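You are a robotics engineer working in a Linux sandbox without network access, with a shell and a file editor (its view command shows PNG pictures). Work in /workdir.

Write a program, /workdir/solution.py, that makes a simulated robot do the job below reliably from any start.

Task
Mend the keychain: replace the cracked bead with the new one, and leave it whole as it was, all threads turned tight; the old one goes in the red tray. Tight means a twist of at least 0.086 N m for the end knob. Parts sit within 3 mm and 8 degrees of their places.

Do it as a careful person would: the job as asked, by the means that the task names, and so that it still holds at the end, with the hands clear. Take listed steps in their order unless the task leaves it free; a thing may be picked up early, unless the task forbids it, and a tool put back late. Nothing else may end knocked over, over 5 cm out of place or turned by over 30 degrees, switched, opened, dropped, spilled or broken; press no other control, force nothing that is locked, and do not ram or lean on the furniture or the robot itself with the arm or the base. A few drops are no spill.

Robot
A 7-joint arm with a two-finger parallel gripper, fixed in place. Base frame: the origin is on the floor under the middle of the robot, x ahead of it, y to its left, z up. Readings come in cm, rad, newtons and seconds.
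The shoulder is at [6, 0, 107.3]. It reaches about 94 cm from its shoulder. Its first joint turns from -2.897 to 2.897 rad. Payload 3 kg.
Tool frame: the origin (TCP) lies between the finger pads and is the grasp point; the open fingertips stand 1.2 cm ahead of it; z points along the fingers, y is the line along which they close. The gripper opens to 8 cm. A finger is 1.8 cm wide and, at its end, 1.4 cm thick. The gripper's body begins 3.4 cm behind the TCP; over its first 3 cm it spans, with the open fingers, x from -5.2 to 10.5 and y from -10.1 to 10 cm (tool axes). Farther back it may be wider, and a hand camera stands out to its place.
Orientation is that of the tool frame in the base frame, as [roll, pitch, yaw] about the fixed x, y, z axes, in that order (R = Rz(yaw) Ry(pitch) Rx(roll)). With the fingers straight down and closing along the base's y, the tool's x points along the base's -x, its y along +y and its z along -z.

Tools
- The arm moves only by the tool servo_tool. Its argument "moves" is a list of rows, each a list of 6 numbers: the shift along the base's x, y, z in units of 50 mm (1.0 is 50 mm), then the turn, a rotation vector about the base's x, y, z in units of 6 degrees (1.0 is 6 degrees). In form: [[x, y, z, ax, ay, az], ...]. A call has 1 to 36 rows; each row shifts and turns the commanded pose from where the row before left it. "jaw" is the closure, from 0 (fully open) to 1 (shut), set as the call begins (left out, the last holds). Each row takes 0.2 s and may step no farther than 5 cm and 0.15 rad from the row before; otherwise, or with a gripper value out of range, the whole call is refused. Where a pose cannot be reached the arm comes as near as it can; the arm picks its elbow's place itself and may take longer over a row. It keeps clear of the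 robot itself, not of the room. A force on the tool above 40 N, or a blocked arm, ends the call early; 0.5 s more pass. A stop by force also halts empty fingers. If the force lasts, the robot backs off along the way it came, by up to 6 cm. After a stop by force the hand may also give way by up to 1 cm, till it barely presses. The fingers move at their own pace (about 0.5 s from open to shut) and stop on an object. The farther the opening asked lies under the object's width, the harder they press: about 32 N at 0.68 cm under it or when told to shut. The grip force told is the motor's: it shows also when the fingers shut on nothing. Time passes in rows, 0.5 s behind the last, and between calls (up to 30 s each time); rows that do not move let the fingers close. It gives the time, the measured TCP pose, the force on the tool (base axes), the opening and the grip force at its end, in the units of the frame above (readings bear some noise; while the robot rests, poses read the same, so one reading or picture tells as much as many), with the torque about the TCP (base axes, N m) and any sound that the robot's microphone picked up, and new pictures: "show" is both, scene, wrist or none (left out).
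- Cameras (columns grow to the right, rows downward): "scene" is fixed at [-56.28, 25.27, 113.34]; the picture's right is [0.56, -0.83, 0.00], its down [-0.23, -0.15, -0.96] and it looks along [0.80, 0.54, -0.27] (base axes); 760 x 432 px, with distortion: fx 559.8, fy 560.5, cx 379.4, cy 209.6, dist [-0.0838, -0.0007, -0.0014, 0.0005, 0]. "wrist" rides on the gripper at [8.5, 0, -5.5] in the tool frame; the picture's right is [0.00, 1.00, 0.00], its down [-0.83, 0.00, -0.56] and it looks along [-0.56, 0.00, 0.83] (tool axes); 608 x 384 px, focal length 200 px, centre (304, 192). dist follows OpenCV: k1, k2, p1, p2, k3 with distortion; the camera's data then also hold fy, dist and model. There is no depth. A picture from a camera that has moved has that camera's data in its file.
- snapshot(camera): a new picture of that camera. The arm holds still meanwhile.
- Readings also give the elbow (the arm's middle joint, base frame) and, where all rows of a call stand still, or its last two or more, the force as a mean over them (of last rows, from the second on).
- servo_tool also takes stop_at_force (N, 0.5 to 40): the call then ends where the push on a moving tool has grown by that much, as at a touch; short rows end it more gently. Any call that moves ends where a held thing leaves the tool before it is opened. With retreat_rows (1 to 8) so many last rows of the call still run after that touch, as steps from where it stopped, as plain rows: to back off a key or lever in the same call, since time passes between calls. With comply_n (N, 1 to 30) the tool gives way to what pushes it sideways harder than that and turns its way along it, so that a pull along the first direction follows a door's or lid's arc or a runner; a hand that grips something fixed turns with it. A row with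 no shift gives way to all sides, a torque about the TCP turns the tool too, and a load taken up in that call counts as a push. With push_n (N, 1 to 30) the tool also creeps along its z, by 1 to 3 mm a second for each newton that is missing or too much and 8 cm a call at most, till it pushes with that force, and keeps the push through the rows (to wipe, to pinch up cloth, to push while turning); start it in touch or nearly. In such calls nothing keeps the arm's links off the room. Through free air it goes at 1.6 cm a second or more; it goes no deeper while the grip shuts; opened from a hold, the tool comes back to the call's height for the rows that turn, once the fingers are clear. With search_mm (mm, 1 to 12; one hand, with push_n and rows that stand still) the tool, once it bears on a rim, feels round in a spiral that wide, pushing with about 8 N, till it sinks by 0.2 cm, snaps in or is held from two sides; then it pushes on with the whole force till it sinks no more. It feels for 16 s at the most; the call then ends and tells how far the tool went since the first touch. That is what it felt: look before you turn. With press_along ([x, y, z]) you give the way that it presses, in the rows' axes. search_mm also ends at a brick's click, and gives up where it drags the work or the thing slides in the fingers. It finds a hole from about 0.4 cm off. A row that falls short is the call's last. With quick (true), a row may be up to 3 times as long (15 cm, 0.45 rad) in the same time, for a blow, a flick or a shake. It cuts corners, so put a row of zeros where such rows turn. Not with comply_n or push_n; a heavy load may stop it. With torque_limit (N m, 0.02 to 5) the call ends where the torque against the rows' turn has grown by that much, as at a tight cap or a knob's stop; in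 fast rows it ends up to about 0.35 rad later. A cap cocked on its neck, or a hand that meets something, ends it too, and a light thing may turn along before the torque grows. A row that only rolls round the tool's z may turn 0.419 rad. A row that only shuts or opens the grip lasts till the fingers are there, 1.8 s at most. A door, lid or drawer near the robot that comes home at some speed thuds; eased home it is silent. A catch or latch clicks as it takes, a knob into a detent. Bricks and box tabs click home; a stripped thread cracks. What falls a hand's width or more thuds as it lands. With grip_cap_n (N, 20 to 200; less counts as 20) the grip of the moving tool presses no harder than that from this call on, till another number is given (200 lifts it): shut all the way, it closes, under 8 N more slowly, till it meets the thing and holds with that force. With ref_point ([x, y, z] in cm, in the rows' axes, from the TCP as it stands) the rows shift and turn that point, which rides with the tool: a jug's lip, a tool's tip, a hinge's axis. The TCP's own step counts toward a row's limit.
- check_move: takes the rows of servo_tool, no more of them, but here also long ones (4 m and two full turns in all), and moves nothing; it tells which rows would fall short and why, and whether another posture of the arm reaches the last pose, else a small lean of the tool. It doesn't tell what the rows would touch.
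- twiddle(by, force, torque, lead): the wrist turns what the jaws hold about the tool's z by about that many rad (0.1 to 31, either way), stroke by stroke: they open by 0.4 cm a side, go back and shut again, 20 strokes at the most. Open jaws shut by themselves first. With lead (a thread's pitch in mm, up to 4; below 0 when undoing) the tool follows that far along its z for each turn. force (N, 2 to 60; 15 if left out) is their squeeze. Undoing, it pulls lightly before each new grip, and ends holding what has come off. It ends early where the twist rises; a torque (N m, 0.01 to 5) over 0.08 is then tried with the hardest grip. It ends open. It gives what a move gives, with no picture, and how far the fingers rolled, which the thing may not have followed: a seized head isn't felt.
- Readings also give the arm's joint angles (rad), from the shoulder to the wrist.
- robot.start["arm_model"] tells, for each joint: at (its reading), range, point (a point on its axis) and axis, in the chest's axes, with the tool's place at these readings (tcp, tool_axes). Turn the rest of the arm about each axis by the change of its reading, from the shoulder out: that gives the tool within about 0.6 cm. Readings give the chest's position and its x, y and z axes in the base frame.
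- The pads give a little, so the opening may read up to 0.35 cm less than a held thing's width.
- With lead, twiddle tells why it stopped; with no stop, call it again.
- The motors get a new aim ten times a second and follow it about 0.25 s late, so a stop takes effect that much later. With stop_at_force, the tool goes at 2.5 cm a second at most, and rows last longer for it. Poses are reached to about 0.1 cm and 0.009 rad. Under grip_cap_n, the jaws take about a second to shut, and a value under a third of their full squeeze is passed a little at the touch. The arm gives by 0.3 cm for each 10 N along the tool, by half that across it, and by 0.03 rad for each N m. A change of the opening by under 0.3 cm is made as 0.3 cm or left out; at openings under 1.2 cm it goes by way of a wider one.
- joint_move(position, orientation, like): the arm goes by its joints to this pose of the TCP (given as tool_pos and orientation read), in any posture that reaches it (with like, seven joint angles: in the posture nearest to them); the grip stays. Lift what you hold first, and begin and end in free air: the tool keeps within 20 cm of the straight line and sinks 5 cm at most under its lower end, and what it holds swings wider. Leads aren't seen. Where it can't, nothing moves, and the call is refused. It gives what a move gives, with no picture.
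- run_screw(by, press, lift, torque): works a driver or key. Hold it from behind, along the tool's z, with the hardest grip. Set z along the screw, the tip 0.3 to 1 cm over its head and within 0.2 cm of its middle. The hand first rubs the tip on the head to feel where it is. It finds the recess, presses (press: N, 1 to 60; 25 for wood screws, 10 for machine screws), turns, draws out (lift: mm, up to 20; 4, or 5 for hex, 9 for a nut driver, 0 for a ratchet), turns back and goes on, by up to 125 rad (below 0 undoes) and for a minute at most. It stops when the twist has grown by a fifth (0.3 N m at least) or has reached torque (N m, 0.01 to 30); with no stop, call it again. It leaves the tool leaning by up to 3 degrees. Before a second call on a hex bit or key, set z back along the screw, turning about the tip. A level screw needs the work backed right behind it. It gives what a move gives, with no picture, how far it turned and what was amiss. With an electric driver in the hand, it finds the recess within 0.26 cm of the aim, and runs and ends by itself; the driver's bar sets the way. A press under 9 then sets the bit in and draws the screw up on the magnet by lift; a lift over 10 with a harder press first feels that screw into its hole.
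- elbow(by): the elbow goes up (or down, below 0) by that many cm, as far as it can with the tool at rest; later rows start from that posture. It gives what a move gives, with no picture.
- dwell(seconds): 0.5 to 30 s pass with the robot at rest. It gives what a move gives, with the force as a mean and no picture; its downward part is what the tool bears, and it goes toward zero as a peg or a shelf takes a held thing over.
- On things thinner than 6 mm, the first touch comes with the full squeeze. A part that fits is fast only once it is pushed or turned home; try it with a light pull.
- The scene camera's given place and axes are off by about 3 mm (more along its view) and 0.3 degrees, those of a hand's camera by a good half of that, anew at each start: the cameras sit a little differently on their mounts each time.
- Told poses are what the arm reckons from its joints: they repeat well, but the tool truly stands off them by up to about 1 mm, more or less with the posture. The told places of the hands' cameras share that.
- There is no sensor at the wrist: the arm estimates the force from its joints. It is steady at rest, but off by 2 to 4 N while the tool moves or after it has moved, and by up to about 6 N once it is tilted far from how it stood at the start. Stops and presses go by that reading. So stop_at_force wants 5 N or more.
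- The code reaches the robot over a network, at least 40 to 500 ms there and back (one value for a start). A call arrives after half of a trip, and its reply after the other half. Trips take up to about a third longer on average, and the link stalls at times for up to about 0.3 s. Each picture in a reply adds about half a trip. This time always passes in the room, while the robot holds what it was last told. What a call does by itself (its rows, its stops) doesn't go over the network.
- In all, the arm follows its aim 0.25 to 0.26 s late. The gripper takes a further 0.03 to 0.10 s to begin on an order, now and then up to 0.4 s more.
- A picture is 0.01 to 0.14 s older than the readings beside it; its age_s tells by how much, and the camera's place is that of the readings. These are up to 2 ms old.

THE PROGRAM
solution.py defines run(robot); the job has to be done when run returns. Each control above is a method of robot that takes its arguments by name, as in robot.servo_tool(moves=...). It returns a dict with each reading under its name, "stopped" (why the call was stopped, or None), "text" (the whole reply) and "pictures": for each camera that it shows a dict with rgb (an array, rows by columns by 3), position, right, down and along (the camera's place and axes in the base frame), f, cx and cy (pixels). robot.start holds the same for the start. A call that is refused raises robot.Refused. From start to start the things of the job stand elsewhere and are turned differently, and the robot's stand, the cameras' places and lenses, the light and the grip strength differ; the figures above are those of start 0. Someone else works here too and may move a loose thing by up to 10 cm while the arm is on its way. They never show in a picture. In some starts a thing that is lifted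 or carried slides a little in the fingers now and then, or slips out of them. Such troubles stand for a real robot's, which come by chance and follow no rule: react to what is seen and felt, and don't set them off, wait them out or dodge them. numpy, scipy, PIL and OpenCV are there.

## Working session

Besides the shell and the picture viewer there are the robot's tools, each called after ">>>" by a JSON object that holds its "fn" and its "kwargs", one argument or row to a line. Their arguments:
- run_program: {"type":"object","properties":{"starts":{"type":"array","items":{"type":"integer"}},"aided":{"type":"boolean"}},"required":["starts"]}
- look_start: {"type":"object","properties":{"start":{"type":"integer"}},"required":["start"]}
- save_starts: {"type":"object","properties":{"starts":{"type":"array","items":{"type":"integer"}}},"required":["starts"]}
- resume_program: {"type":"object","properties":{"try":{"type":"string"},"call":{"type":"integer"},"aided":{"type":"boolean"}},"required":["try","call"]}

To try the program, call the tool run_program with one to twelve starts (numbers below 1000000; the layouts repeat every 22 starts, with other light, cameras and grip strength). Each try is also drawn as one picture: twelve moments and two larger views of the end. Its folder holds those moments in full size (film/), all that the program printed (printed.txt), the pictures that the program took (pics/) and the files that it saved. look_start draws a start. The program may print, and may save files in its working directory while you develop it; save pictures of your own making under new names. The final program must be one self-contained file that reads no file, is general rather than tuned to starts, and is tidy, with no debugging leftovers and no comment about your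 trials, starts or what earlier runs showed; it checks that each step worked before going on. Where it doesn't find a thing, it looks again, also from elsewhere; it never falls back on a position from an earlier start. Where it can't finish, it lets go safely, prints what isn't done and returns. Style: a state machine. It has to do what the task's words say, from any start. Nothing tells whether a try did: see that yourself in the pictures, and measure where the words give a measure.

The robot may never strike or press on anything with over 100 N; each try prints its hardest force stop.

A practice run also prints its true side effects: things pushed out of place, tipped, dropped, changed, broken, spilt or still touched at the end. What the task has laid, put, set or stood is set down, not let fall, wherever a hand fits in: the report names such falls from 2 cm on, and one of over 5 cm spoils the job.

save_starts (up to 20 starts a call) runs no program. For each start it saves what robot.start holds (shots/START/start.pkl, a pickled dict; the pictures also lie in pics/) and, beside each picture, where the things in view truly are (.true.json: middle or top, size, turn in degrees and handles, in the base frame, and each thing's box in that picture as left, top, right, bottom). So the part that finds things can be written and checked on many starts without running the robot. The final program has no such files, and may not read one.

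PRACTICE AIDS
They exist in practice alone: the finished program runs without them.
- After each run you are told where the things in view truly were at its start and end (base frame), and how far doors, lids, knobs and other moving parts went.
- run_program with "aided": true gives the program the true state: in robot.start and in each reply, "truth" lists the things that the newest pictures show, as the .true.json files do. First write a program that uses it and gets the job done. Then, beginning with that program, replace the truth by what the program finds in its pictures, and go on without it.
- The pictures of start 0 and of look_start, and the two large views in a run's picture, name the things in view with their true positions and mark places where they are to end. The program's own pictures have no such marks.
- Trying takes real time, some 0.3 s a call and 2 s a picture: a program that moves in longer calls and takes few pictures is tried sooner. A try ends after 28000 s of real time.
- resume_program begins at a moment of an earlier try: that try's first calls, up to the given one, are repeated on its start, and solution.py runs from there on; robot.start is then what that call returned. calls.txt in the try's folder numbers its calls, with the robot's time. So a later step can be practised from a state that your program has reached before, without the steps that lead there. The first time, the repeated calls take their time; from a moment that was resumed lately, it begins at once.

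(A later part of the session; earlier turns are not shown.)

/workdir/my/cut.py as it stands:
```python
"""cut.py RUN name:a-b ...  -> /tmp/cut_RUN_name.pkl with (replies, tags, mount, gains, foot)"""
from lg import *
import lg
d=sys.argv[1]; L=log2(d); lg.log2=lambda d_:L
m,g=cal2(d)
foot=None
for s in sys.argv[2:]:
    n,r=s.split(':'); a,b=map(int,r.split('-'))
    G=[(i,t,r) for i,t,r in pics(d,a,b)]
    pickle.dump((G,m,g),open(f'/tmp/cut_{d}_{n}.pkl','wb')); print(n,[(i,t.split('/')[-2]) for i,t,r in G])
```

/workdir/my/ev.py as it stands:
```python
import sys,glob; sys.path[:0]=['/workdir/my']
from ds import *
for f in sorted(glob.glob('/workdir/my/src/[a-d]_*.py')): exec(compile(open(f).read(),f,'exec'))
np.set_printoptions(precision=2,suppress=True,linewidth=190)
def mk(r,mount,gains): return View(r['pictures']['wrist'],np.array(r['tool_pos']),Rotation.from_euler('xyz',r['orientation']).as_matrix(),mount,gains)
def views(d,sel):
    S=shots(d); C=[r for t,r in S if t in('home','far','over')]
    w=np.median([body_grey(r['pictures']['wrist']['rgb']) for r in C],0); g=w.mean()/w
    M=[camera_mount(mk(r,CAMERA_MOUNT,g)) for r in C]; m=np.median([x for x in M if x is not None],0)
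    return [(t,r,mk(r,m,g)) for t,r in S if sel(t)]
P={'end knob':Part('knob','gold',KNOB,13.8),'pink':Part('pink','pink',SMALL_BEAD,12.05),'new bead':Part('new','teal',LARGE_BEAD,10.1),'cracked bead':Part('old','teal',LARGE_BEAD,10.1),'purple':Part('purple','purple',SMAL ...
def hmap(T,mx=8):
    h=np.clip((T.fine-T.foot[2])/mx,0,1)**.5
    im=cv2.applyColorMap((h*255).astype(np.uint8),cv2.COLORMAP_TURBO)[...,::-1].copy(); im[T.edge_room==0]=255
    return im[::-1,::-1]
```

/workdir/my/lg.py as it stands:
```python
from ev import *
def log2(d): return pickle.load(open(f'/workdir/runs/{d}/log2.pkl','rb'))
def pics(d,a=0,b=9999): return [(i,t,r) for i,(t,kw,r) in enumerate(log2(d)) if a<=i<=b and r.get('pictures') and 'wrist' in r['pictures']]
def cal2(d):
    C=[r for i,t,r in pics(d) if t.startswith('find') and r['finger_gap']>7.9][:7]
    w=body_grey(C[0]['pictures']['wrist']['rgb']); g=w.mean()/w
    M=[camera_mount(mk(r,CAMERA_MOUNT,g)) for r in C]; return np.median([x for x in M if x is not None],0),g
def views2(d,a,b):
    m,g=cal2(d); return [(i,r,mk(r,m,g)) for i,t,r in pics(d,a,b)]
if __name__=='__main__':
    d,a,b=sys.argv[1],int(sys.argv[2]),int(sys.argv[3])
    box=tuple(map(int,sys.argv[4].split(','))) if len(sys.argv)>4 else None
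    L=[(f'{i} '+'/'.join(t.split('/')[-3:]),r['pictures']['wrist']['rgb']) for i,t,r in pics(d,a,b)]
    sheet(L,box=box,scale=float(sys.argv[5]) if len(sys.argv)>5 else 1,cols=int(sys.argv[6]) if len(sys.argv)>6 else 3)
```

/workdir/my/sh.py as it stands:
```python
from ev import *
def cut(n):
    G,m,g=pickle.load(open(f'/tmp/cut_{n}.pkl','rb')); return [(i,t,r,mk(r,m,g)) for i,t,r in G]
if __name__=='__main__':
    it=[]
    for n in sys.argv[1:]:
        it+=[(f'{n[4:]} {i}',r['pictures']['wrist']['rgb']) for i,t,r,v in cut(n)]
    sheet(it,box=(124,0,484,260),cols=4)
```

>>> {"fn": "run_program", "kwargs": {
  "starts": [45,46,62,65,51,57],
  "aided": true
}}

```text
start 45: the program ran to its end; ended at 1363 s after 577 calls; force stops 0; side effects: none; picture: runs/033_start45/film.png
truly, at the start (base frame, cm): small bead middle [2.0, 66.5, 79.5], turned 0.0 degrees; small bead middle [2.0, 66.5, 81.2], turned 0.0 degrees; spacer bead middle [2.0, 66.5, 82.5], turned 0.0 degrees; new bead middle [-11.9, 63.2, 75.7], turned 33.0 degrees; small bead middle [2.0, 66.5, 86.0], turned 0.0 degrees; end knob middle [2.0, 66.5, 87.8], turned 0.0 degrees; cracked bead middle [2.0, 66.5, 84.1], turned 0.0 degrees; red tray top [21.0, 65.5, 74.4], turned 0.0 degrees
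truly, at the end (base frame, cm): small bead middle [2.0, 66.5, 79.5], turned 0.0 degrees; small bead middle [2.0, 66.5, 81.2], turned 0.0 degrees; spacer bead middle [2.0, 66.5, 82.5], turned 0.0 degrees; new bead middle [2.1, 66.6, 84.1], turned 143.0 degrees; small bead middle [2.0, 66.6, 86.0], turned -19.0 degrees; end knob middle [2.0, 66.5, 87.8], turned 26.0 degrees; cracked bead middle [21.9, 65.9, 75.5], turned 5.0 degrees; red tray top [21.0, 65.5, 74.4], turned 0.0 degrees; keychain bar middle [2.0, 66.5, 81.3], turned -4.0 degrees; large bead middle [-14.8, 67.8, 75.7], turned 33.0 degrees; scrap tray middle [21.0, 65.5, 74.9], turned 0.0 degrees; bead peg board middle [-20.1, 61.1, 74.7], turned 33.0 degrees
8 troubles; The keychain is mended.

start 46: the program ran to its end; ended at 1552 s after 740 calls; force stops 0; side effects: none; picture: runs/033_start46/film.png
truly, at the start (base frame, cm): small bead middle [2.0, 66.5, 79.5], turned 0.0 degrees; small bead middle [2.0, 66.5, 81.2], turned 0.0 degrees; spacer bead middle [2.0, 66.5, 82.5], turned 0.0 degrees; new bead middle [-8.7, 62.5, 75.7], turned 13.0 degrees; small bead middle [2.0, 66.5, 86.0], turned 0.0 degrees; end knob middle [2.0, 66.5, 87.8], turned 0.0 degrees; cracked bead middle [2.0, 66.5, 84.1], turned 0.0 degrees; red tray top [21.0, 65.5, 74.4], turned 0.0 degrees; keychain bar middle [2.0, 66.5, 81.3], turned 0.0 degrees; scrap tray middle [21.0, 65.5, 74.9], turned 0.0 degrees; large bead middle [-9.9, 67.7, 75.7], turned 13.0 degrees; leaflet middle [6.0, 87.1, 87.3], turned -11.0 degrees; bead peg board middle [-17.2, 63.2, 74.7], turned 13.0 degrees
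truly, at the end (base frame, cm): small bead middle [2.0, 66.4, 79.5], turned -6.0 degrees; small bead middle [2.0, 66.4, 81.2], turned -6.0 degrees; spacer bead middle [2.0, 66.4, 82.5], turned -6.0 degrees; new bead middle [2.0, 66.4, 84.1], turned 145.0 degrees; small bead middle [2.0, 66.4, 86.0], turned 89.0 degrees; end knob middle [2.0, 66.5, 87.8], turned 47.0 degrees; cracked bead middle [22.2, 66.2, 75.5], turned -29.0 degrees; red tray top [21.7, 65.5, 74.4], turned -2.0 degrees; keychain bar middle [2.0, 66.5, 81.3], turned -4.0 degrees; large bead middle [-7.1, 62.3, 75.7], turned -3.0 degrees; bead peg board middle [-15.3, 60.1, 74.7], turned -3.0 degrees; scrap tray middle [21.7, 65.5, 74.9], turned -2.0 degrees; leaflet middle [6.0, 87.1, 87.3], turned -11.0 degrees
13 troubles; The keychain is mended.

start 62: the program ran to its end; ended at 1499 s after 820 calls; force stops 0; side effects: none; picture: runs/033_start62/film.png
truly, at the start (base frame, cm): small bead middle [41.4, 45.6, 79.5], turned -45.0 degrees; small bead middle [41.4, 45.6, 81.2], turned -45.0 degrees; spacer bead middle [41.4, 45.6, 82.5], turned -45.0 degrees; new bead middle [25.7, 50.8, 75.7], turned -58.0 degrees; small bead middle [41.4, 45.6, 86.0], turned -45.0 degrees; end knob middle [41.4, 45.6, 87.8], turned -45.0 degrees; cracked bead middle [41.4, 45.6, 84.1], turned -45.0 degrees; red tray top [54.1, 31.5, 74.4], turned -45.0 degrees; scrap tray middle [54.1, 31.5, 74.9], turned -45.0 degrees
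truly, at the end (base frame, cm): small bead middle [41.3, 45.6, 79.5], turned -25.0 degrees; small bead middle [41.3, 45.6, 81.2], turned -25.0 degrees; spacer bead middle [41.3, 45.6, 82.5], turned -25.0 degrees; new bead middle [41.3, 45.6, 84.1], turned 149.0 degrees; small bead middle [41.3, 45.6, 86.0], turned 130.0 degrees; end knob middle [41.4, 45.6, 87.8], turned -154.0 degrees; cracked bead middle [57.6, 29.6, 75.5], turned -53.0 degrees; red tray top [56.9, 29.7, 74.4], turned -58.0 degrees; keychain bar middle [41.4, 45.6, 81.3], turned -49.0 degrees; large bead middle [30.3, 53.7, 75.7], turned -58.0 degrees; scrap tray middle [56.9, 29.7, 74.9], turned -58.0 degrees; bead peg board middle [23.7, 59.1, 74.7], turned -58.0 degrees; leaflet middle [55.6, 61.7, 87.3], turned -34.0 degrees
10 troubles; The keychain is mended.

start 65: the program ran to its end; ended at 2149 s after 1043 calls; force stops 0; side effects: none; picture: runs/033_start65/film.png
truly, at the start (base frame, cm): small bead middle [12.0, 76.5, 79.5], turned 0.0 degrees; small bead middle [12.0, 76.5, 81.2], turned 0.0 degrees; spacer bead middle [12.0, 76.5, 82.5], turned 0.0 degrees; new bead middle [-2.3, 71.1, 75.7], turned 27.0 degrees; small bead middle [12.0, 76.5, 86.0], turned 0.0 degrees; end knob middle [12.0, 76.5, 87.8], turned 0.0 degrees; cracked bead middle [12.0, 76.5, 84.1], turned 0.0 degrees; red tray top [31.0, 75.5, 74.4], turned 0.0 degrees; keychain bar middle [12.0, 76.5, 81.3], turned 0.0 degrees; scrap tray middle [31.0, 75.5, 74.9], turned 0.0 degrees
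truly, at the end (base frame, cm): small bead middle [12.0, 76.5, 79.5], turned 1.0 degrees; small bead middle [12.0, 76.5, 81.2], turned 1.0 degrees; spacer bead middle [12.0, 76.5, 82.5], turned 1.0 degrees; new bead middle [12.0, 76.6, 84.1], turned 15.0 degrees; small bead middle [12.0, 76.5, 86.0], turned -8.0 degrees; end knob middle [12.0, 76.5, 87.8], turned 39.0 degrees; cracked bead middle [31.9, 75.8, 75.5], turned 43.0 degrees; red tray top [31.9, 75.6, 74.4], turned 6.0 degrees; keychain bar middle [12.0, 76.5, 81.3], turned -3.0 degrees; large bead middle [-4.8, 75.9, 75.7], turned 33.0 degrees; bead peg board middle [-10.8, 69.9, 74.7], turned 27.0 degrees; scrap tray middle [31.9, 75.6, 74.9], turned 6.0 degrees
13 troubles; The keychain is mended.

start 51: the program ran to its end; ended at 1310 s after 664 calls; force stops 0; side effects: none; picture: runs/033_start51/film.png
truly, at the start (base frame, cm): small bead middle [2.0, 71.5, 79.5], turned 0.0 degrees; small bead middle [2.0, 71.5, 81.2], turned 0.0 degrees; spacer bead middle [2.0, 71.5, 82.5], turned 0.0 degrees; new bead middle [-13.2, 77.1, 75.7], turned 3.0 degrees; small bead middle [2.0, 71.5, 86.0], turned 0.0 degrees; end knob middle [2.0, 71.5, 87.8], turned 0.0 degrees; cracked bead middle [2.0, 71.5, 84.1], turned 0.0 degrees; red tray top [21.0, 70.5, 74.4], turned 0.0 degrees; keychain bar middle [2.0, 71.5, 81.3], turned 0.0 degrees; scrap tray middle [21.0, 70.5, 74.9], turned 0.0 degrees
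truly, at the end (base frame, cm): small bead middle [2.0, 71.4, 79.5], turned -12.0 degrees; small bead middle [2.0, 71.4, 81.2], turned -12.0 degrees; spacer bead middle [2.0, 71.4, 82.5], turned -12.0 degrees; new bead middle [2.0, 71.4, 84.1], turned -3.0 degrees; small bead middle [2.0, 71.4, 86.0], turned -75.0 degrees; end knob middle [2.0, 71.5, 87.8], turned -27.0 degrees; cracked bead middle [26.8, 71.6, 75.7], turned -7.0 degrees; red tray top [24.8, 70.6, 74.4], turned -12.0 degrees; keychain bar middle [2.0, 71.5, 81.3], turned -4.0 degrees; scrap tray middle [24.8, 70.6, 74.9], turned -12.0 degrees; large bead middle [-13.5, 82.5, 75.7], turned 3.0 degrees; leaflet middle [14.3, 92.2, 87.3], turned -12.0 degrees
8 troubles; The keychain is mended.

start 57: the program ran to its end; ended at 1547 s after 759 calls; force stops 0; side effects: wj scrap was pushed out of place; picture: runs/033_start57/film.png
truly, at the start (base frame, cm): small bead middle [52.0, 56.2, 79.5], turned -45.0 degrees; small bead middle [52.0, 56.2, 81.2], turned -45.0 degrees; spacer bead middle [52.0, 56.2, 82.5], turned -45.0 degrees; new bead middle [34.5, 58.7, 75.7], turned -73.0 degrees; small bead middle [52.0, 56.2, 86.0], turned -45.0 degrees; end knob middle [52.0, 56.2, 87.8], turned -45.0 degrees; cracked bead middle [52.0, 56.2, 84.1], turned -45.0 degrees; red tray top [64.7, 42.1, 74.4], turned -45.0 degrees
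truly, at the end (base frame, cm): small bead middle [52.0, 56.1, 79.5], turned -46.0 degrees; small bead middle [52.0, 56.1, 81.2], turned -46.0 degrees; spacer bead middle [52.0, 56.1, 82.5], turned -46.0 degrees; new bead middle [52.0, 56.1, 84.1], turned -82.0 degrees; small bead middle [52.0, 56.1, 86.0], turned -154.0 degrees; end knob middle [52.0, 56.2, 87.8], turned 19.0 degrees; cracked bead middle [55.6, 34.3, 75.5], turned -40.0 degrees; red tray top [56.0, 34.9, 74.4], turned -72.0 degrees; keychain bar middle [52.0, 56.2, 81.3], turned -49.0 degrees; large bead middle [39.6, 60.1, 75.7], turned -74.0 degrees; scrap tray middle [56.0, 34.9, 74.9], turned -72.0 degrees; bead peg board middle [34.7, 67.0, 74.7], turned -74.0 degrees
14 troubles; The keychain is mended.
```

```bash
cd /workdir/my && cat > t35.py <<'E'
from lg import *
for d in sys.argv[1:]:
    L=log2(d); last={}; print('==',d)
    for i,(t,kw,r) in enumerate(L):
        if not r.get('pictures'): continue
        for x in r.get('truth') or []:
            if x['name'] in('scrap tray','bead peg board','leaflet','large bead'):
                p=np.array(x['centre'][:2]+[x['yaw']/10]); n=x['name']
                if n in last and np.abs(p-last[n][1]).max()>0.25: print(n,last[n][0],'->',i,p-last[n][1])
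                last[n]=(i,p)
    del L
E
python t35.py 033_start46 033_start62 033_start65 033_start51 033_start57; grep -n "INJECT\|>>\|best_grasp\|examine\|  !" ../runs/033_start57/notes.txt | cut -d: -f2- | cut -c1-150
```

```text
== 033_start46
scrap tray 148 -> 160 [ 0.7  0.  -0.2]
large bead 186 -> 444 [ 2.8 -5.4 -1.6]
bead peg board 186 -> 444 [ 1.9 -3.1 -1.6]
== 033_start62
scrap tray 319 -> 328 [ 2.6 -1.6 -1.3]
== 033_start65
large bead 286 -> 294 [-0.1  0.   0.6]
scrap tray 945 -> 957 [0.9 0.1 0.6]
== 033_start51
scrap tray 276 -> 288 [ 3.8  0.1 -1.2]
== 033_start57
scrap tray 179 -> 184 [-9.8 -8.  -2.6]
scrap tray 184 -> 186 [ 0.4 -0.2  0. ]
scrap tray 238 -> 248 [0.2 0.6 0. ]
scrap tray 284 -> 295 [0.3 0.2 0. ]
scrap tray 306 -> 313 [0.3 0.1 0. ]
[112 178] INJECT fall end knob [-4.48 -8.93  2.7 ]
[114 180] >> Trying to put the end knob aside: injected
[125 204] examine end knob at [54.4  44.96 76.41] -> [54.62 45.28 74.9 ] tilt 0 | err [ 0.02 -0.02 -0.  ] tilt 0 yaw -116.0
[138 225] INJECT fall pink bead [ 0.01 -2.53 17.44]
[140 228] >> Trying to put the pink bead aside: injected
[159 264] examine pink bead at [56.97 52.17 91.02] -> [63.51 46.6  75.53] tilt 74 | err [ 0.11 -0.1   0.13] tilt 66 yaw -71.0
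[159 264] best_grasp [ 0.27 -0.17  0.6 ] turn 1.90 pitch -0.48 gap 3.4 room 11.3
[163 272] >> Trying to put the pink bead aside: the fingers met something beside the pink bead
[174 295] examine pink bead at [63.51 46.6  75.53] -> [63.52 46.76 75.5 ] tilt 74 | err [ 0.02 -0.04  0.1 ] tilt 65 yaw -71.0
[174 295] best_grasp [0.05 0.04 0.39] turn 3.10 pitch -0.16 gap 3.4 room 3.2
[203 356] examine pink bead at [55.81 38.85 75.36] -> [56.13 38.73 75.4 ] tilt 90 | err [ 0.03 -0.07  0.1 ] tilt 90 yaw 19.0
[203 356] best_grasp [ 0.27 -0.33  0.57] turn -1.54 pitch 0.64 gap 3.4 room 12.0
[207 364] >> Trying to put the pink bead aside: the fingers met something beside the pink bead
[218 382] examine pink bead at [56.13 38.73 75.4 ] -> [56.26 38.79 75.36] tilt 90 | err [ 0.06 -0.01  0.06] tilt 90 yaw 19.0
[218 382] best_grasp [ 0.23 -0.15  0.54] turn 1.90 pitch -0.48 gap 3.4 room 11.9
[223 391] >> Trying to put the pink bead aside: the fingers met something beside the pink bead
[234 410] examine pink bead at [56.26 38.79 75.36] -> [56.35 38.87 75.45] tilt 90 | err [ 0.05 -0.03  0.15] tilt 90 yaw 19.0
[234 410] best_grasp [ 0.01 -0.05  0.74] turn 1.15 pitch -0.48 gap 3.4 room 14.0
[241 425] >> Trying to put the pink bead aside: the fingers missed the pink bead
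[280 501] examine pink bead at [57.23 39.66 75.57] -> [55.53 33.9  75.48] tilt 58 | err [ 0.03 -0.    0.08] tilt 121 yaw 77.0
[280 501] best_grasp [-0.19  0.26  0.43] turn 1.59 pitch 0.64 gap 3.4 room 6.9
[288 519] INJECT fall pink bead [-15.14 -16.25   5.97]
[290 522] >> Trying to put the pink bead aside: injected
[302 546] examine pink bead at [57.51 34.57 79.36] -> [57.92 34.67 75.49] tilt 58 | err [ 0.02 -0.03  0.09] tilt 59 yaw 165.0
[302 546] best_grasp [ 0.03 -0.21  0.63] turn 1.15 pitch -0.32 gap 3.4 room 17.6
[307 559] >> Trying to put the pink bead aside: the fingers met something beside the pink bead
[319 583] examine pink bead at [57.92 34.67 75.49] -> [58.19 34.76 75.46] tilt 58 | err [ 0.09 -0.04  0.06] tilt 59 yaw 165.0
[319 583] best_grasp [0.03 0.   0.4 ] turn 2.65 pitch -0.08 gap 3.4 room 10.6
[346 635] examine pink bead at [65.28 37.62 74.99] -> [65.32 37.64 74.99] tilt 90 | err [ 0.02 -0.06  0.09] tilt 90 yaw -167.0
[346 635] best_grasp [ 0.08 -0.25  0.5 ] turn 1.30 pitch -0.48 gap 3.4 room 18.8
[373 686] examine pink bead at [66.86 42.75 74.79] -> [66.48 43.04 74.91] tilt 0 | err [ 0.08 -0.06  0.11] tilt 0 yaw -145.0
[387 712] INJECT fall cracked bead [ 0.01 -8.99 14.68]
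[389 714] >> Trying to put the cracked bead in the red tray: injected
[400 734] examine cracked bead at [59.03 50.51 84.33] -> [58.97 50.55 75.16] tilt 0 | err [ 0.07 -0.05  0.06] tilt 0 yaw -42.0
[400 734] best_grasp [0.  0.  0.4] turn 1.75 pitch 0.00 gap 3.9 room 2.4
[423 783] examine cracked bead at [55.55 34.25 75.52] -> [55.66 34.18 75.57] tilt 0 | err [ 0.06 -0.12  0.07] tilt 0 yaw -40.0
[443 825] examine new bead at [34.72 58.74 74.97] -> [34.59 58.64 75.74] tilt 0 | err [ 0.09 -0.06  0.04] tilt 0 yaw -73.0
[443 825] best_grasp [0.  0.  0.4] turn -1.70 pitch 0.00 gap 3.9 room 10.9
[451 836] INJECT fall new bead [-9.17 15.09  5.65]
[453 838] >> Trying to thread the new bead: injected
[481 893] examine new bead at [37.16 59.48 79.3 ] -> [34.5  58.63 75.76] tilt 0 | err [0.1  0.03 0.06] tilt 0 yaw -73.0
[481 893] best_grasp [0.  0.  0.4] turn -1.70 pitch 0.00 gap 3.9 room 11.0
[493 920] INJECT fall new bead [-0.11  7.77 17.06]
[495 922] >> Trying to thread the new bead: injected
[524 978] examine new bead at [49.04 58.51 89.79] -> [46.26 60.79 75.16] tilt 0 | err [ 0.06 -0.01  0.06] tilt 0 yaw -76.0
[524 978] best_grasp [-0.05  0.04  0.39] turn -1.70 pitch -0.16 gap 3.9 room 1.7
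[565 1058] examine pink bead at [66.48 43.04 74.91] -> [66.46 43.05 74.9 ] tilt 0 | err [ 0.06 -0.05  0.1 ] tilt 0 yaw -145.0
[565 1058] best_grasp [0.  0.  0.4] turn 1.90 pitch 0.00 gap 3.4 room 12.9
[602 1129] examine end knob at [54.62 45.28 74.9 ] -> [54.62 45.27 74.91] tilt 0 | err [ 0.02 -0.03  0.01] tilt 0 yaw -116.0
[602 1129] best_grasp [0.  0.  0.4] turn 1.75 pitch 0.00 gap 3.3 room 4.1
[610 1146] INJECT fall end knob [-5.21 -9.3   5.65]
[612 1149] >> Trying to start the end knob on its thread: injected
[641 1200] examine end knob at [57.3  48.48 79.25] -> [55.98 46.49 74.92] tilt 0 | err [ 0.08 -0.01  0.02] tilt 0 yaw -108.0
[641 1200] best_grasp [0.  0.  0.4] turn 1.75 pitch 0.00 gap 3.3 room 4.0
[645 1211] >> Trying to start the end knob on its thread: the fingers met something beside the end knob
[665 1247] examine end knob at [55.98 46.49 74.92] -> [55.98 46.47 74.94] tilt 0 | err [ 0.08 -0.03  0.04] tilt 0 yaw -108.0
[665 1247] best_grasp [0.  0.  0.4] turn 1.30 pitch 0.00 gap 3.3 room 4.0
[674 1265] INJECT fall end knob [ 0.03 -9.08 12.35]
[676 1267] >> Trying to start the end knob on its thread: injected
[696 1304] examine end knob at [59.   50.49 86.88] -> [59.   50.51 74.93] tilt 0 | err [0.1  0.01 0.03] tilt 0 yaw -24.0
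[696 1304] best_grasp [0.  0.  0.4] turn 1.75 pitch 0.00 gap 3.3 room 2.5
[732 1487]   ! tighten the twist at the wrist rose to the torque asked for [] 8.954
[734 1508]   ! tighten the twist at the wrist rose to the torque asked for [] 0.035
[759 1547] >> The keychain is mended.
```

```bash
cd /workdir/my && show(){ echo == $1; awk -F'[][ ]' -v a=$2 -v b=$3 '$2>=a && $2<=b' ../runs/$1/notes.txt | grep -v seen_on_bar | cut -c1-170; }; show 033_start57 174 204; show 033_start62 300 345; show 033_start51 255 300; show 033_start65 925 960; show 033_start46 125 165; show 033_start46 395 470 | head -20; python cut.py 033_start57 a:148-186; python cut.py 033_start62 a:308-330;  python cut.py 033_start51 a:266-290
```

```text
== 033_start57
[174 295] examine pink bead at [63.51 46.6  75.53] -> [63.52 46.76 75.5 ] tilt 74 | err [ 0.02 -0.04  0.1 ] tilt 65 yaw -71.0
[174 295] best_grasp [0.05 0.04 0.39] turn 3.10 pitch -0.16 gap 3.4 room 3.2
[181 317] take pink bead [0.05 0.   0.4 ] [ 0.32  0.89 -0.33] gap 2.37
[182 318] free_spot [55.89 38.82 73.97] turn 2.80 pitch 0.76 from bar 17.8
[186 326] check_hold [-0.15  0.    0.62] err [-0.06  0.09 -0.49] tilt 90 yaw 19.0
[189 330] let_go 
[203 356] examine pink bead at [55.81 38.85 75.36] -> [56.13 38.73 75.4 ] tilt 90 | err [ 0.03 -0.07  0.1 ] tilt 90 yaw 19.0
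[203 356] best_grasp [ 0.27 -0.33  0.57] turn -1.54 pitch 0.64 gap 3.4 room 12.0
== 033_start62
[301 450] pull [0.37 0.37 0.36]
[310 464] pull [0.36 0.35 0.33]
[319 477] pull [0.45 0.1  0.11]
[320 478] INJECT fall end knob [-0.05 -2.55 17.33]
[322 480] let_go 
[322 480] >> Trying to unscrew the end knob: injected
[332 495] unscrew => PARK_KNOB
== 033_start51
[255 441] INJECT fall pink bead [ 1.79 -7.25  6.82]
[257 443] let_go 
[257 443] >> Trying to put the pink bead aside: injected
[268 461] examine pink bead at [ 9.13 73.66 82.31] -> [ 8.45 72.49 74.9 ] tilt 0 | err [-0.05 -0.11  0.1 ] tilt 0 yaw -51.0
[268 461] park_pink => SCRAP
[280 481] take cracked bead [0.   0.   0.46] [-0.  0. -1.] gap 2.38
[281 483] INJECT fall cracked bead [ 0.   -0.01 17.44]
[283 485] let_go 
[283 485] >> Trying to put the cracked bead in the red tray: injected
== 033_start65
[932 1792] survey (False,)
[940 1812] examine end knob at [15.94 75.64 76.1 ] -> [15.66 76.16 75.81] tilt 0 | err [-0.04 -0.04 -0.09] tilt 0 yaw 9.0
[940 1812] best_grasp [ 0.31 -0.03  0.6 ] turn 1.60 pitch -0.48 gap 3.3 room 0.2
[947 1830] take end knob [-0.01 -0.    0.75] [-0.46 -0.   -0.89] gap 1.91
[948 1834] free_spot [20.41 68.77 73.9 ] turn 1.30 pitch -0.48 from bar 11.4
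[949 1836] INJECT fall end knob [-3.65 -6.6  11.01]
[951 1838] let_go 
[951 1838] >> Trying to start the end knob on its thread: injected
== 033_start46
[140 233] examine end knob at [ 9.78 67.06 91.11] -> [ 6.36 66.63 75.85] tilt 0 | err [ 0.06 -0.07 -0.05] tilt 0 yaw 35.0
[140 233] park_knob => PARK_PINK
[152 254] take pink bead [-0.04 -0.    0.44] [-0. -0. -1.] gap 1.82
[153 256] INJECT fall pink bead [ 0.06 -2.56 17.37]
[155 259] let_go 
[155 259] >> Trying to put the pink bead aside: injected
== 033_start46
[396 754] examine new bead at [-16.43  73.5   74.3 ] -> [-21.42  78.18  75.13] tilt 0 | err [-12.72  15.68  -0.57] tilt 0 yaw 13.0
[396 754] best_grasp [-0.02 -0.12  0.38] turn -0.50 pitch -0.32 gap 3.9 room 12.8
[401 762] take new bead [-0.01  0.    0.32] [-0.31  0.   -0.95] gap 2.43
[405 772] check_hold [ 0.01 -0.    0.36] err [ 1.91  3.55 15.27] tilt 0 yaw 13.0
[407 777] offer depth 0.85
[409 782] let_go 
[410 784] thread_new => THREAD_NEW
[417 795] thread_new => THREAD_PINK
[424 806] bar_tip [-0.02  0.02 13.48]
[434 828] examine pink bead at [13.23 55.33 74.91] -> [13.22 55.33 74.86] tilt 0 | err [ 0.42  0.23 -2.14] tilt 161 yaw 93.0
[434 828] best_grasp [0.  0.  0.4] turn 1.75 pitch 0.00 gap 3.4 room 6.2
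[440 839] take pink bead [-0.01 -0.    0.38] [-0.    0.01 -1.  ] gap 1.9
[444 848] check_hold [-0.01 -0.    0.38] err [0.06 0.04 0.08] tilt 180 yaw 93.0
[445 850] INJECT fall pink bead [-0.05 -7.7  17.04]
[447 852] let_go 
[447 852] >> Trying to thread the pink bead: injected
[457 866] bar_tip [-0.02  0.03 13.48]
a [(149, 'examine'), (151, 'examine'), (153, 'examine'), (155, 'examine'), (157, 'examine'), (159, 'examine'), (162, 'pick_up'), (168, 'examine'), (170, 'examine'), (172, 'examine'), (174, 'examine'), (179, 'pick_up'), (184, 'set_aside'), (186, 'check_hold')]
a [(308, 'heights'), (310, 'heights'), (317, 'heights'), (319, 'heights'), (328, 'look_at_bar'), (330, 'look_at_bar')]
a [(266, 'examine'), (268, 'examine'), (272, 'look_at_bar'), (274, 'look_at_bar'), (276, 'look_at_bar'), (288, 'examine'), (290, 'examine')]
```

```bash
cd /workdir/my && show(){ echo == $1; awk -F'[][ ]' -v a=$2 -v b=$3 '$2>=a && $2<=b' ../runs/$1/notes.txt | grep -v "seen_on_bar\|let_go\|=> " | cut -c1-150; }; show 033_start46 160 397; python - <<'E'
import sys; sys.path.insert(0,'/workdir/my')
from lg import *
L=log2('033_start46')
print([(i,len(r.get('truth') or [])) for i,(t,kw,r) in enumerate(L) if r.get('pictures') and 170<i<450][::4])
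print(L[396][2]['text'][-400:])
E
python sh.py 033_start62_a 033_start51_a
```

```text
== 033_start46
[175 303] examine pink bead at [ 8.4  66.84 90.92] -> [ 7.05 55.86 74.94] tilt 90 | err [ 0.05 -0.04  0.04] tilt 90 yaw -77.0
[175 303] best_grasp [0.3  0.05 0.57] turn 1.76 pitch -0.48 gap 3.4 room 2.0
[181 315] take pink bead [ 0.07 -0.    0.64] [-0.89 -0.03  0.46] gap 1.92
[182 317] free_spot [12.77 55.09 73.98] turn -1.40 pitch 0.76 from bar 15.6
[186 329] check_hold [ 0.03 -0.    0.69] err [ 0.03  0.01 -0.04] tilt 161 yaw 93.0
[203 361] examine pink bead at [12.76 55.06 75.  ] -> [13.23 55.33 74.91] tilt 0 | err [ 0.43  0.23 -2.09] tilt 161 yaw 93.0
[215 387] take cracked bead [0.02 0.   0.48] [ 0. -0. -1.] gap 2.38
[216 389] INJECT fall cracked bead [-0.01  0.01 16.13]
[218 391] >> Trying to put the cracked bead in the red tray: injected
[231 414] take cracked bead [-0.07  0.    0.43] [ 0. -0. -1.] gap 2.38
[237 428] check_hold [-0.07  0.    0.44] err [20.2  -0.33 -6.51] tilt 0 yaw 3.0
[250 455] examine cracked bead at [22.27 66.21 75.52] -> [22.36 66.25 75.5 ] tilt 0 | err [20.26 -0.25 -8.6 ] tilt 0 yaw 3.0
[259 471] bar_tip [-0.03  0.01 13.49]
[269 497] examine new bead at [-8.69 62.34 75.58] -> [-8.58 62.48 75.76] tilt 0 | err [ 0.12 -0.02  0.06] tilt 0 yaw 13.0
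[269 497] best_grasp [0.  0.  0.4] turn -1.70 pitch 0.00 gap 3.9 room 4.6
[274 504] take new bead [-0.    0.    0.39] [-0.  0. -1.] gap 2.43
[278 512] check_hold [ 0.   -0.    0.42] err [ 1.7   3.35 15.29] tilt 0 yaw 13.0
[279 513] INJECT fall new bead [-0.05  7.73 17.1 ]
[281 515] >> Trying to thread the new bead: injected
[291 529] bar_tip [-0.02  0.05 13.49]
[308 574] examine new bead at [-1.81 66.19 89.93] -> [-5.42 73.48 75.18] tilt 90 | err [ 3.28 10.98 -0.52] tilt 0 yaw 13.0
[308 574] best_grasp [ 0.05 -0.12  0.38] turn 0.25 pitch -0.32 gap 3.9 room 1.2
[315 593] take new bead [-0.1   0.    0.43] [-0.95  0.09  0.31] gap 2.53
[316 594] INJECT fall new bead [7.16 6.93 6.34]
[318 597] >> Trying to thread the new bead: injected
[328 613] bar_tip [ 0.01  0.04 13.49]
[338 635] examine new bead at [-5.34 73.46 82.86] -> [-5.33 73.46 75.2 ] tilt 90 | err [ 3.37 10.96 -0.5 ] tilt 0 yaw 13.0
[338 635] best_grasp [ 0.05 -0.12  0.38] turn 0.25 pitch -0.32 gap 3.9 room 1.2
[344 653] take new bead [-0.14  0.    0.44] [-0.95  0.09  0.31] gap 2.53
[345 656] free_spot [-16.35  73.41  73.98] turn 1.90 pitch 0.76 from bar 19.7
[349 666] check_hold [-0.67  0.    1.  ] err [-7.66 10.94  0.53] tilt 0 yaw 13.0
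[351 670] >> Trying to thread the new bead: the new bead found no ground
[352 671] free_spot [-16.35  73.41  73.98] turn 1.90 pitch 0.76 from bar 19.7
[356 678] check_hold [-0.67  0.    1.  ] err [-7.67 10.88  1.27] tilt 0 yaw 13.0
[358 682] >> While getting clear: the new bead found no ground
[359 683] free_spot [-16.35  73.41  73.98] turn 1.90 pitch 0.76 from bar 19.7
[363 691] check_hold [-0.85  0.01  1.18] err [-7.67 10.95  1.  ] tilt 0 yaw 13.0
[365 694] >> While getting clear: the new bead found no ground
[378 716] bar_tip [-0.02  0.02 13.48]
[396 754] examine new bead at [-16.43  73.5   74.3 ] -> [-21.42  78.18  75.13] tilt 0 | err [-12.72  15.68  -0.57] tilt 0 yaw 13.0
[396 754] best_grasp [-0.02 -0.12  0.38] turn -0.50 pitch -0.32 gap 3.9 room 12.8
[(171, 13), (184, 13), (198, 0), (209, 0), (227, 0), (246, 0), (257, 0), (267, 0), (287, 0), (296, 0), (304, 0), (324, 0), (334, 0), (347, 0), (361, 0), (378, 0), (387, 0), (396, 0), (415, 0), (424, 0), (434, 0)]
 [3.141, 0.295, -1.885]
contact_force: [1.5, -0.5, 0.3]
mean force: [1.57, -0.47, 0.34]
ft_torque: [0.04, 0.11, 0.16]
finger_gap: 4.5
grip_force: 0.0
joint angles: [2.142, 1.278, -0.403, 0.888, 0.246, 0.801, 0.648]
elbow: [-8.8, 29.1, 109.19]
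joints allow a turn about the tool's z of: [0.873, -4.538]
chest position: [0.0, 0.0, 107.31]
chest axes: [[1.0, 0.0, 0.0], [0.0, 1.0, 0.0], [0.0, 0.0, 1.0]]
```

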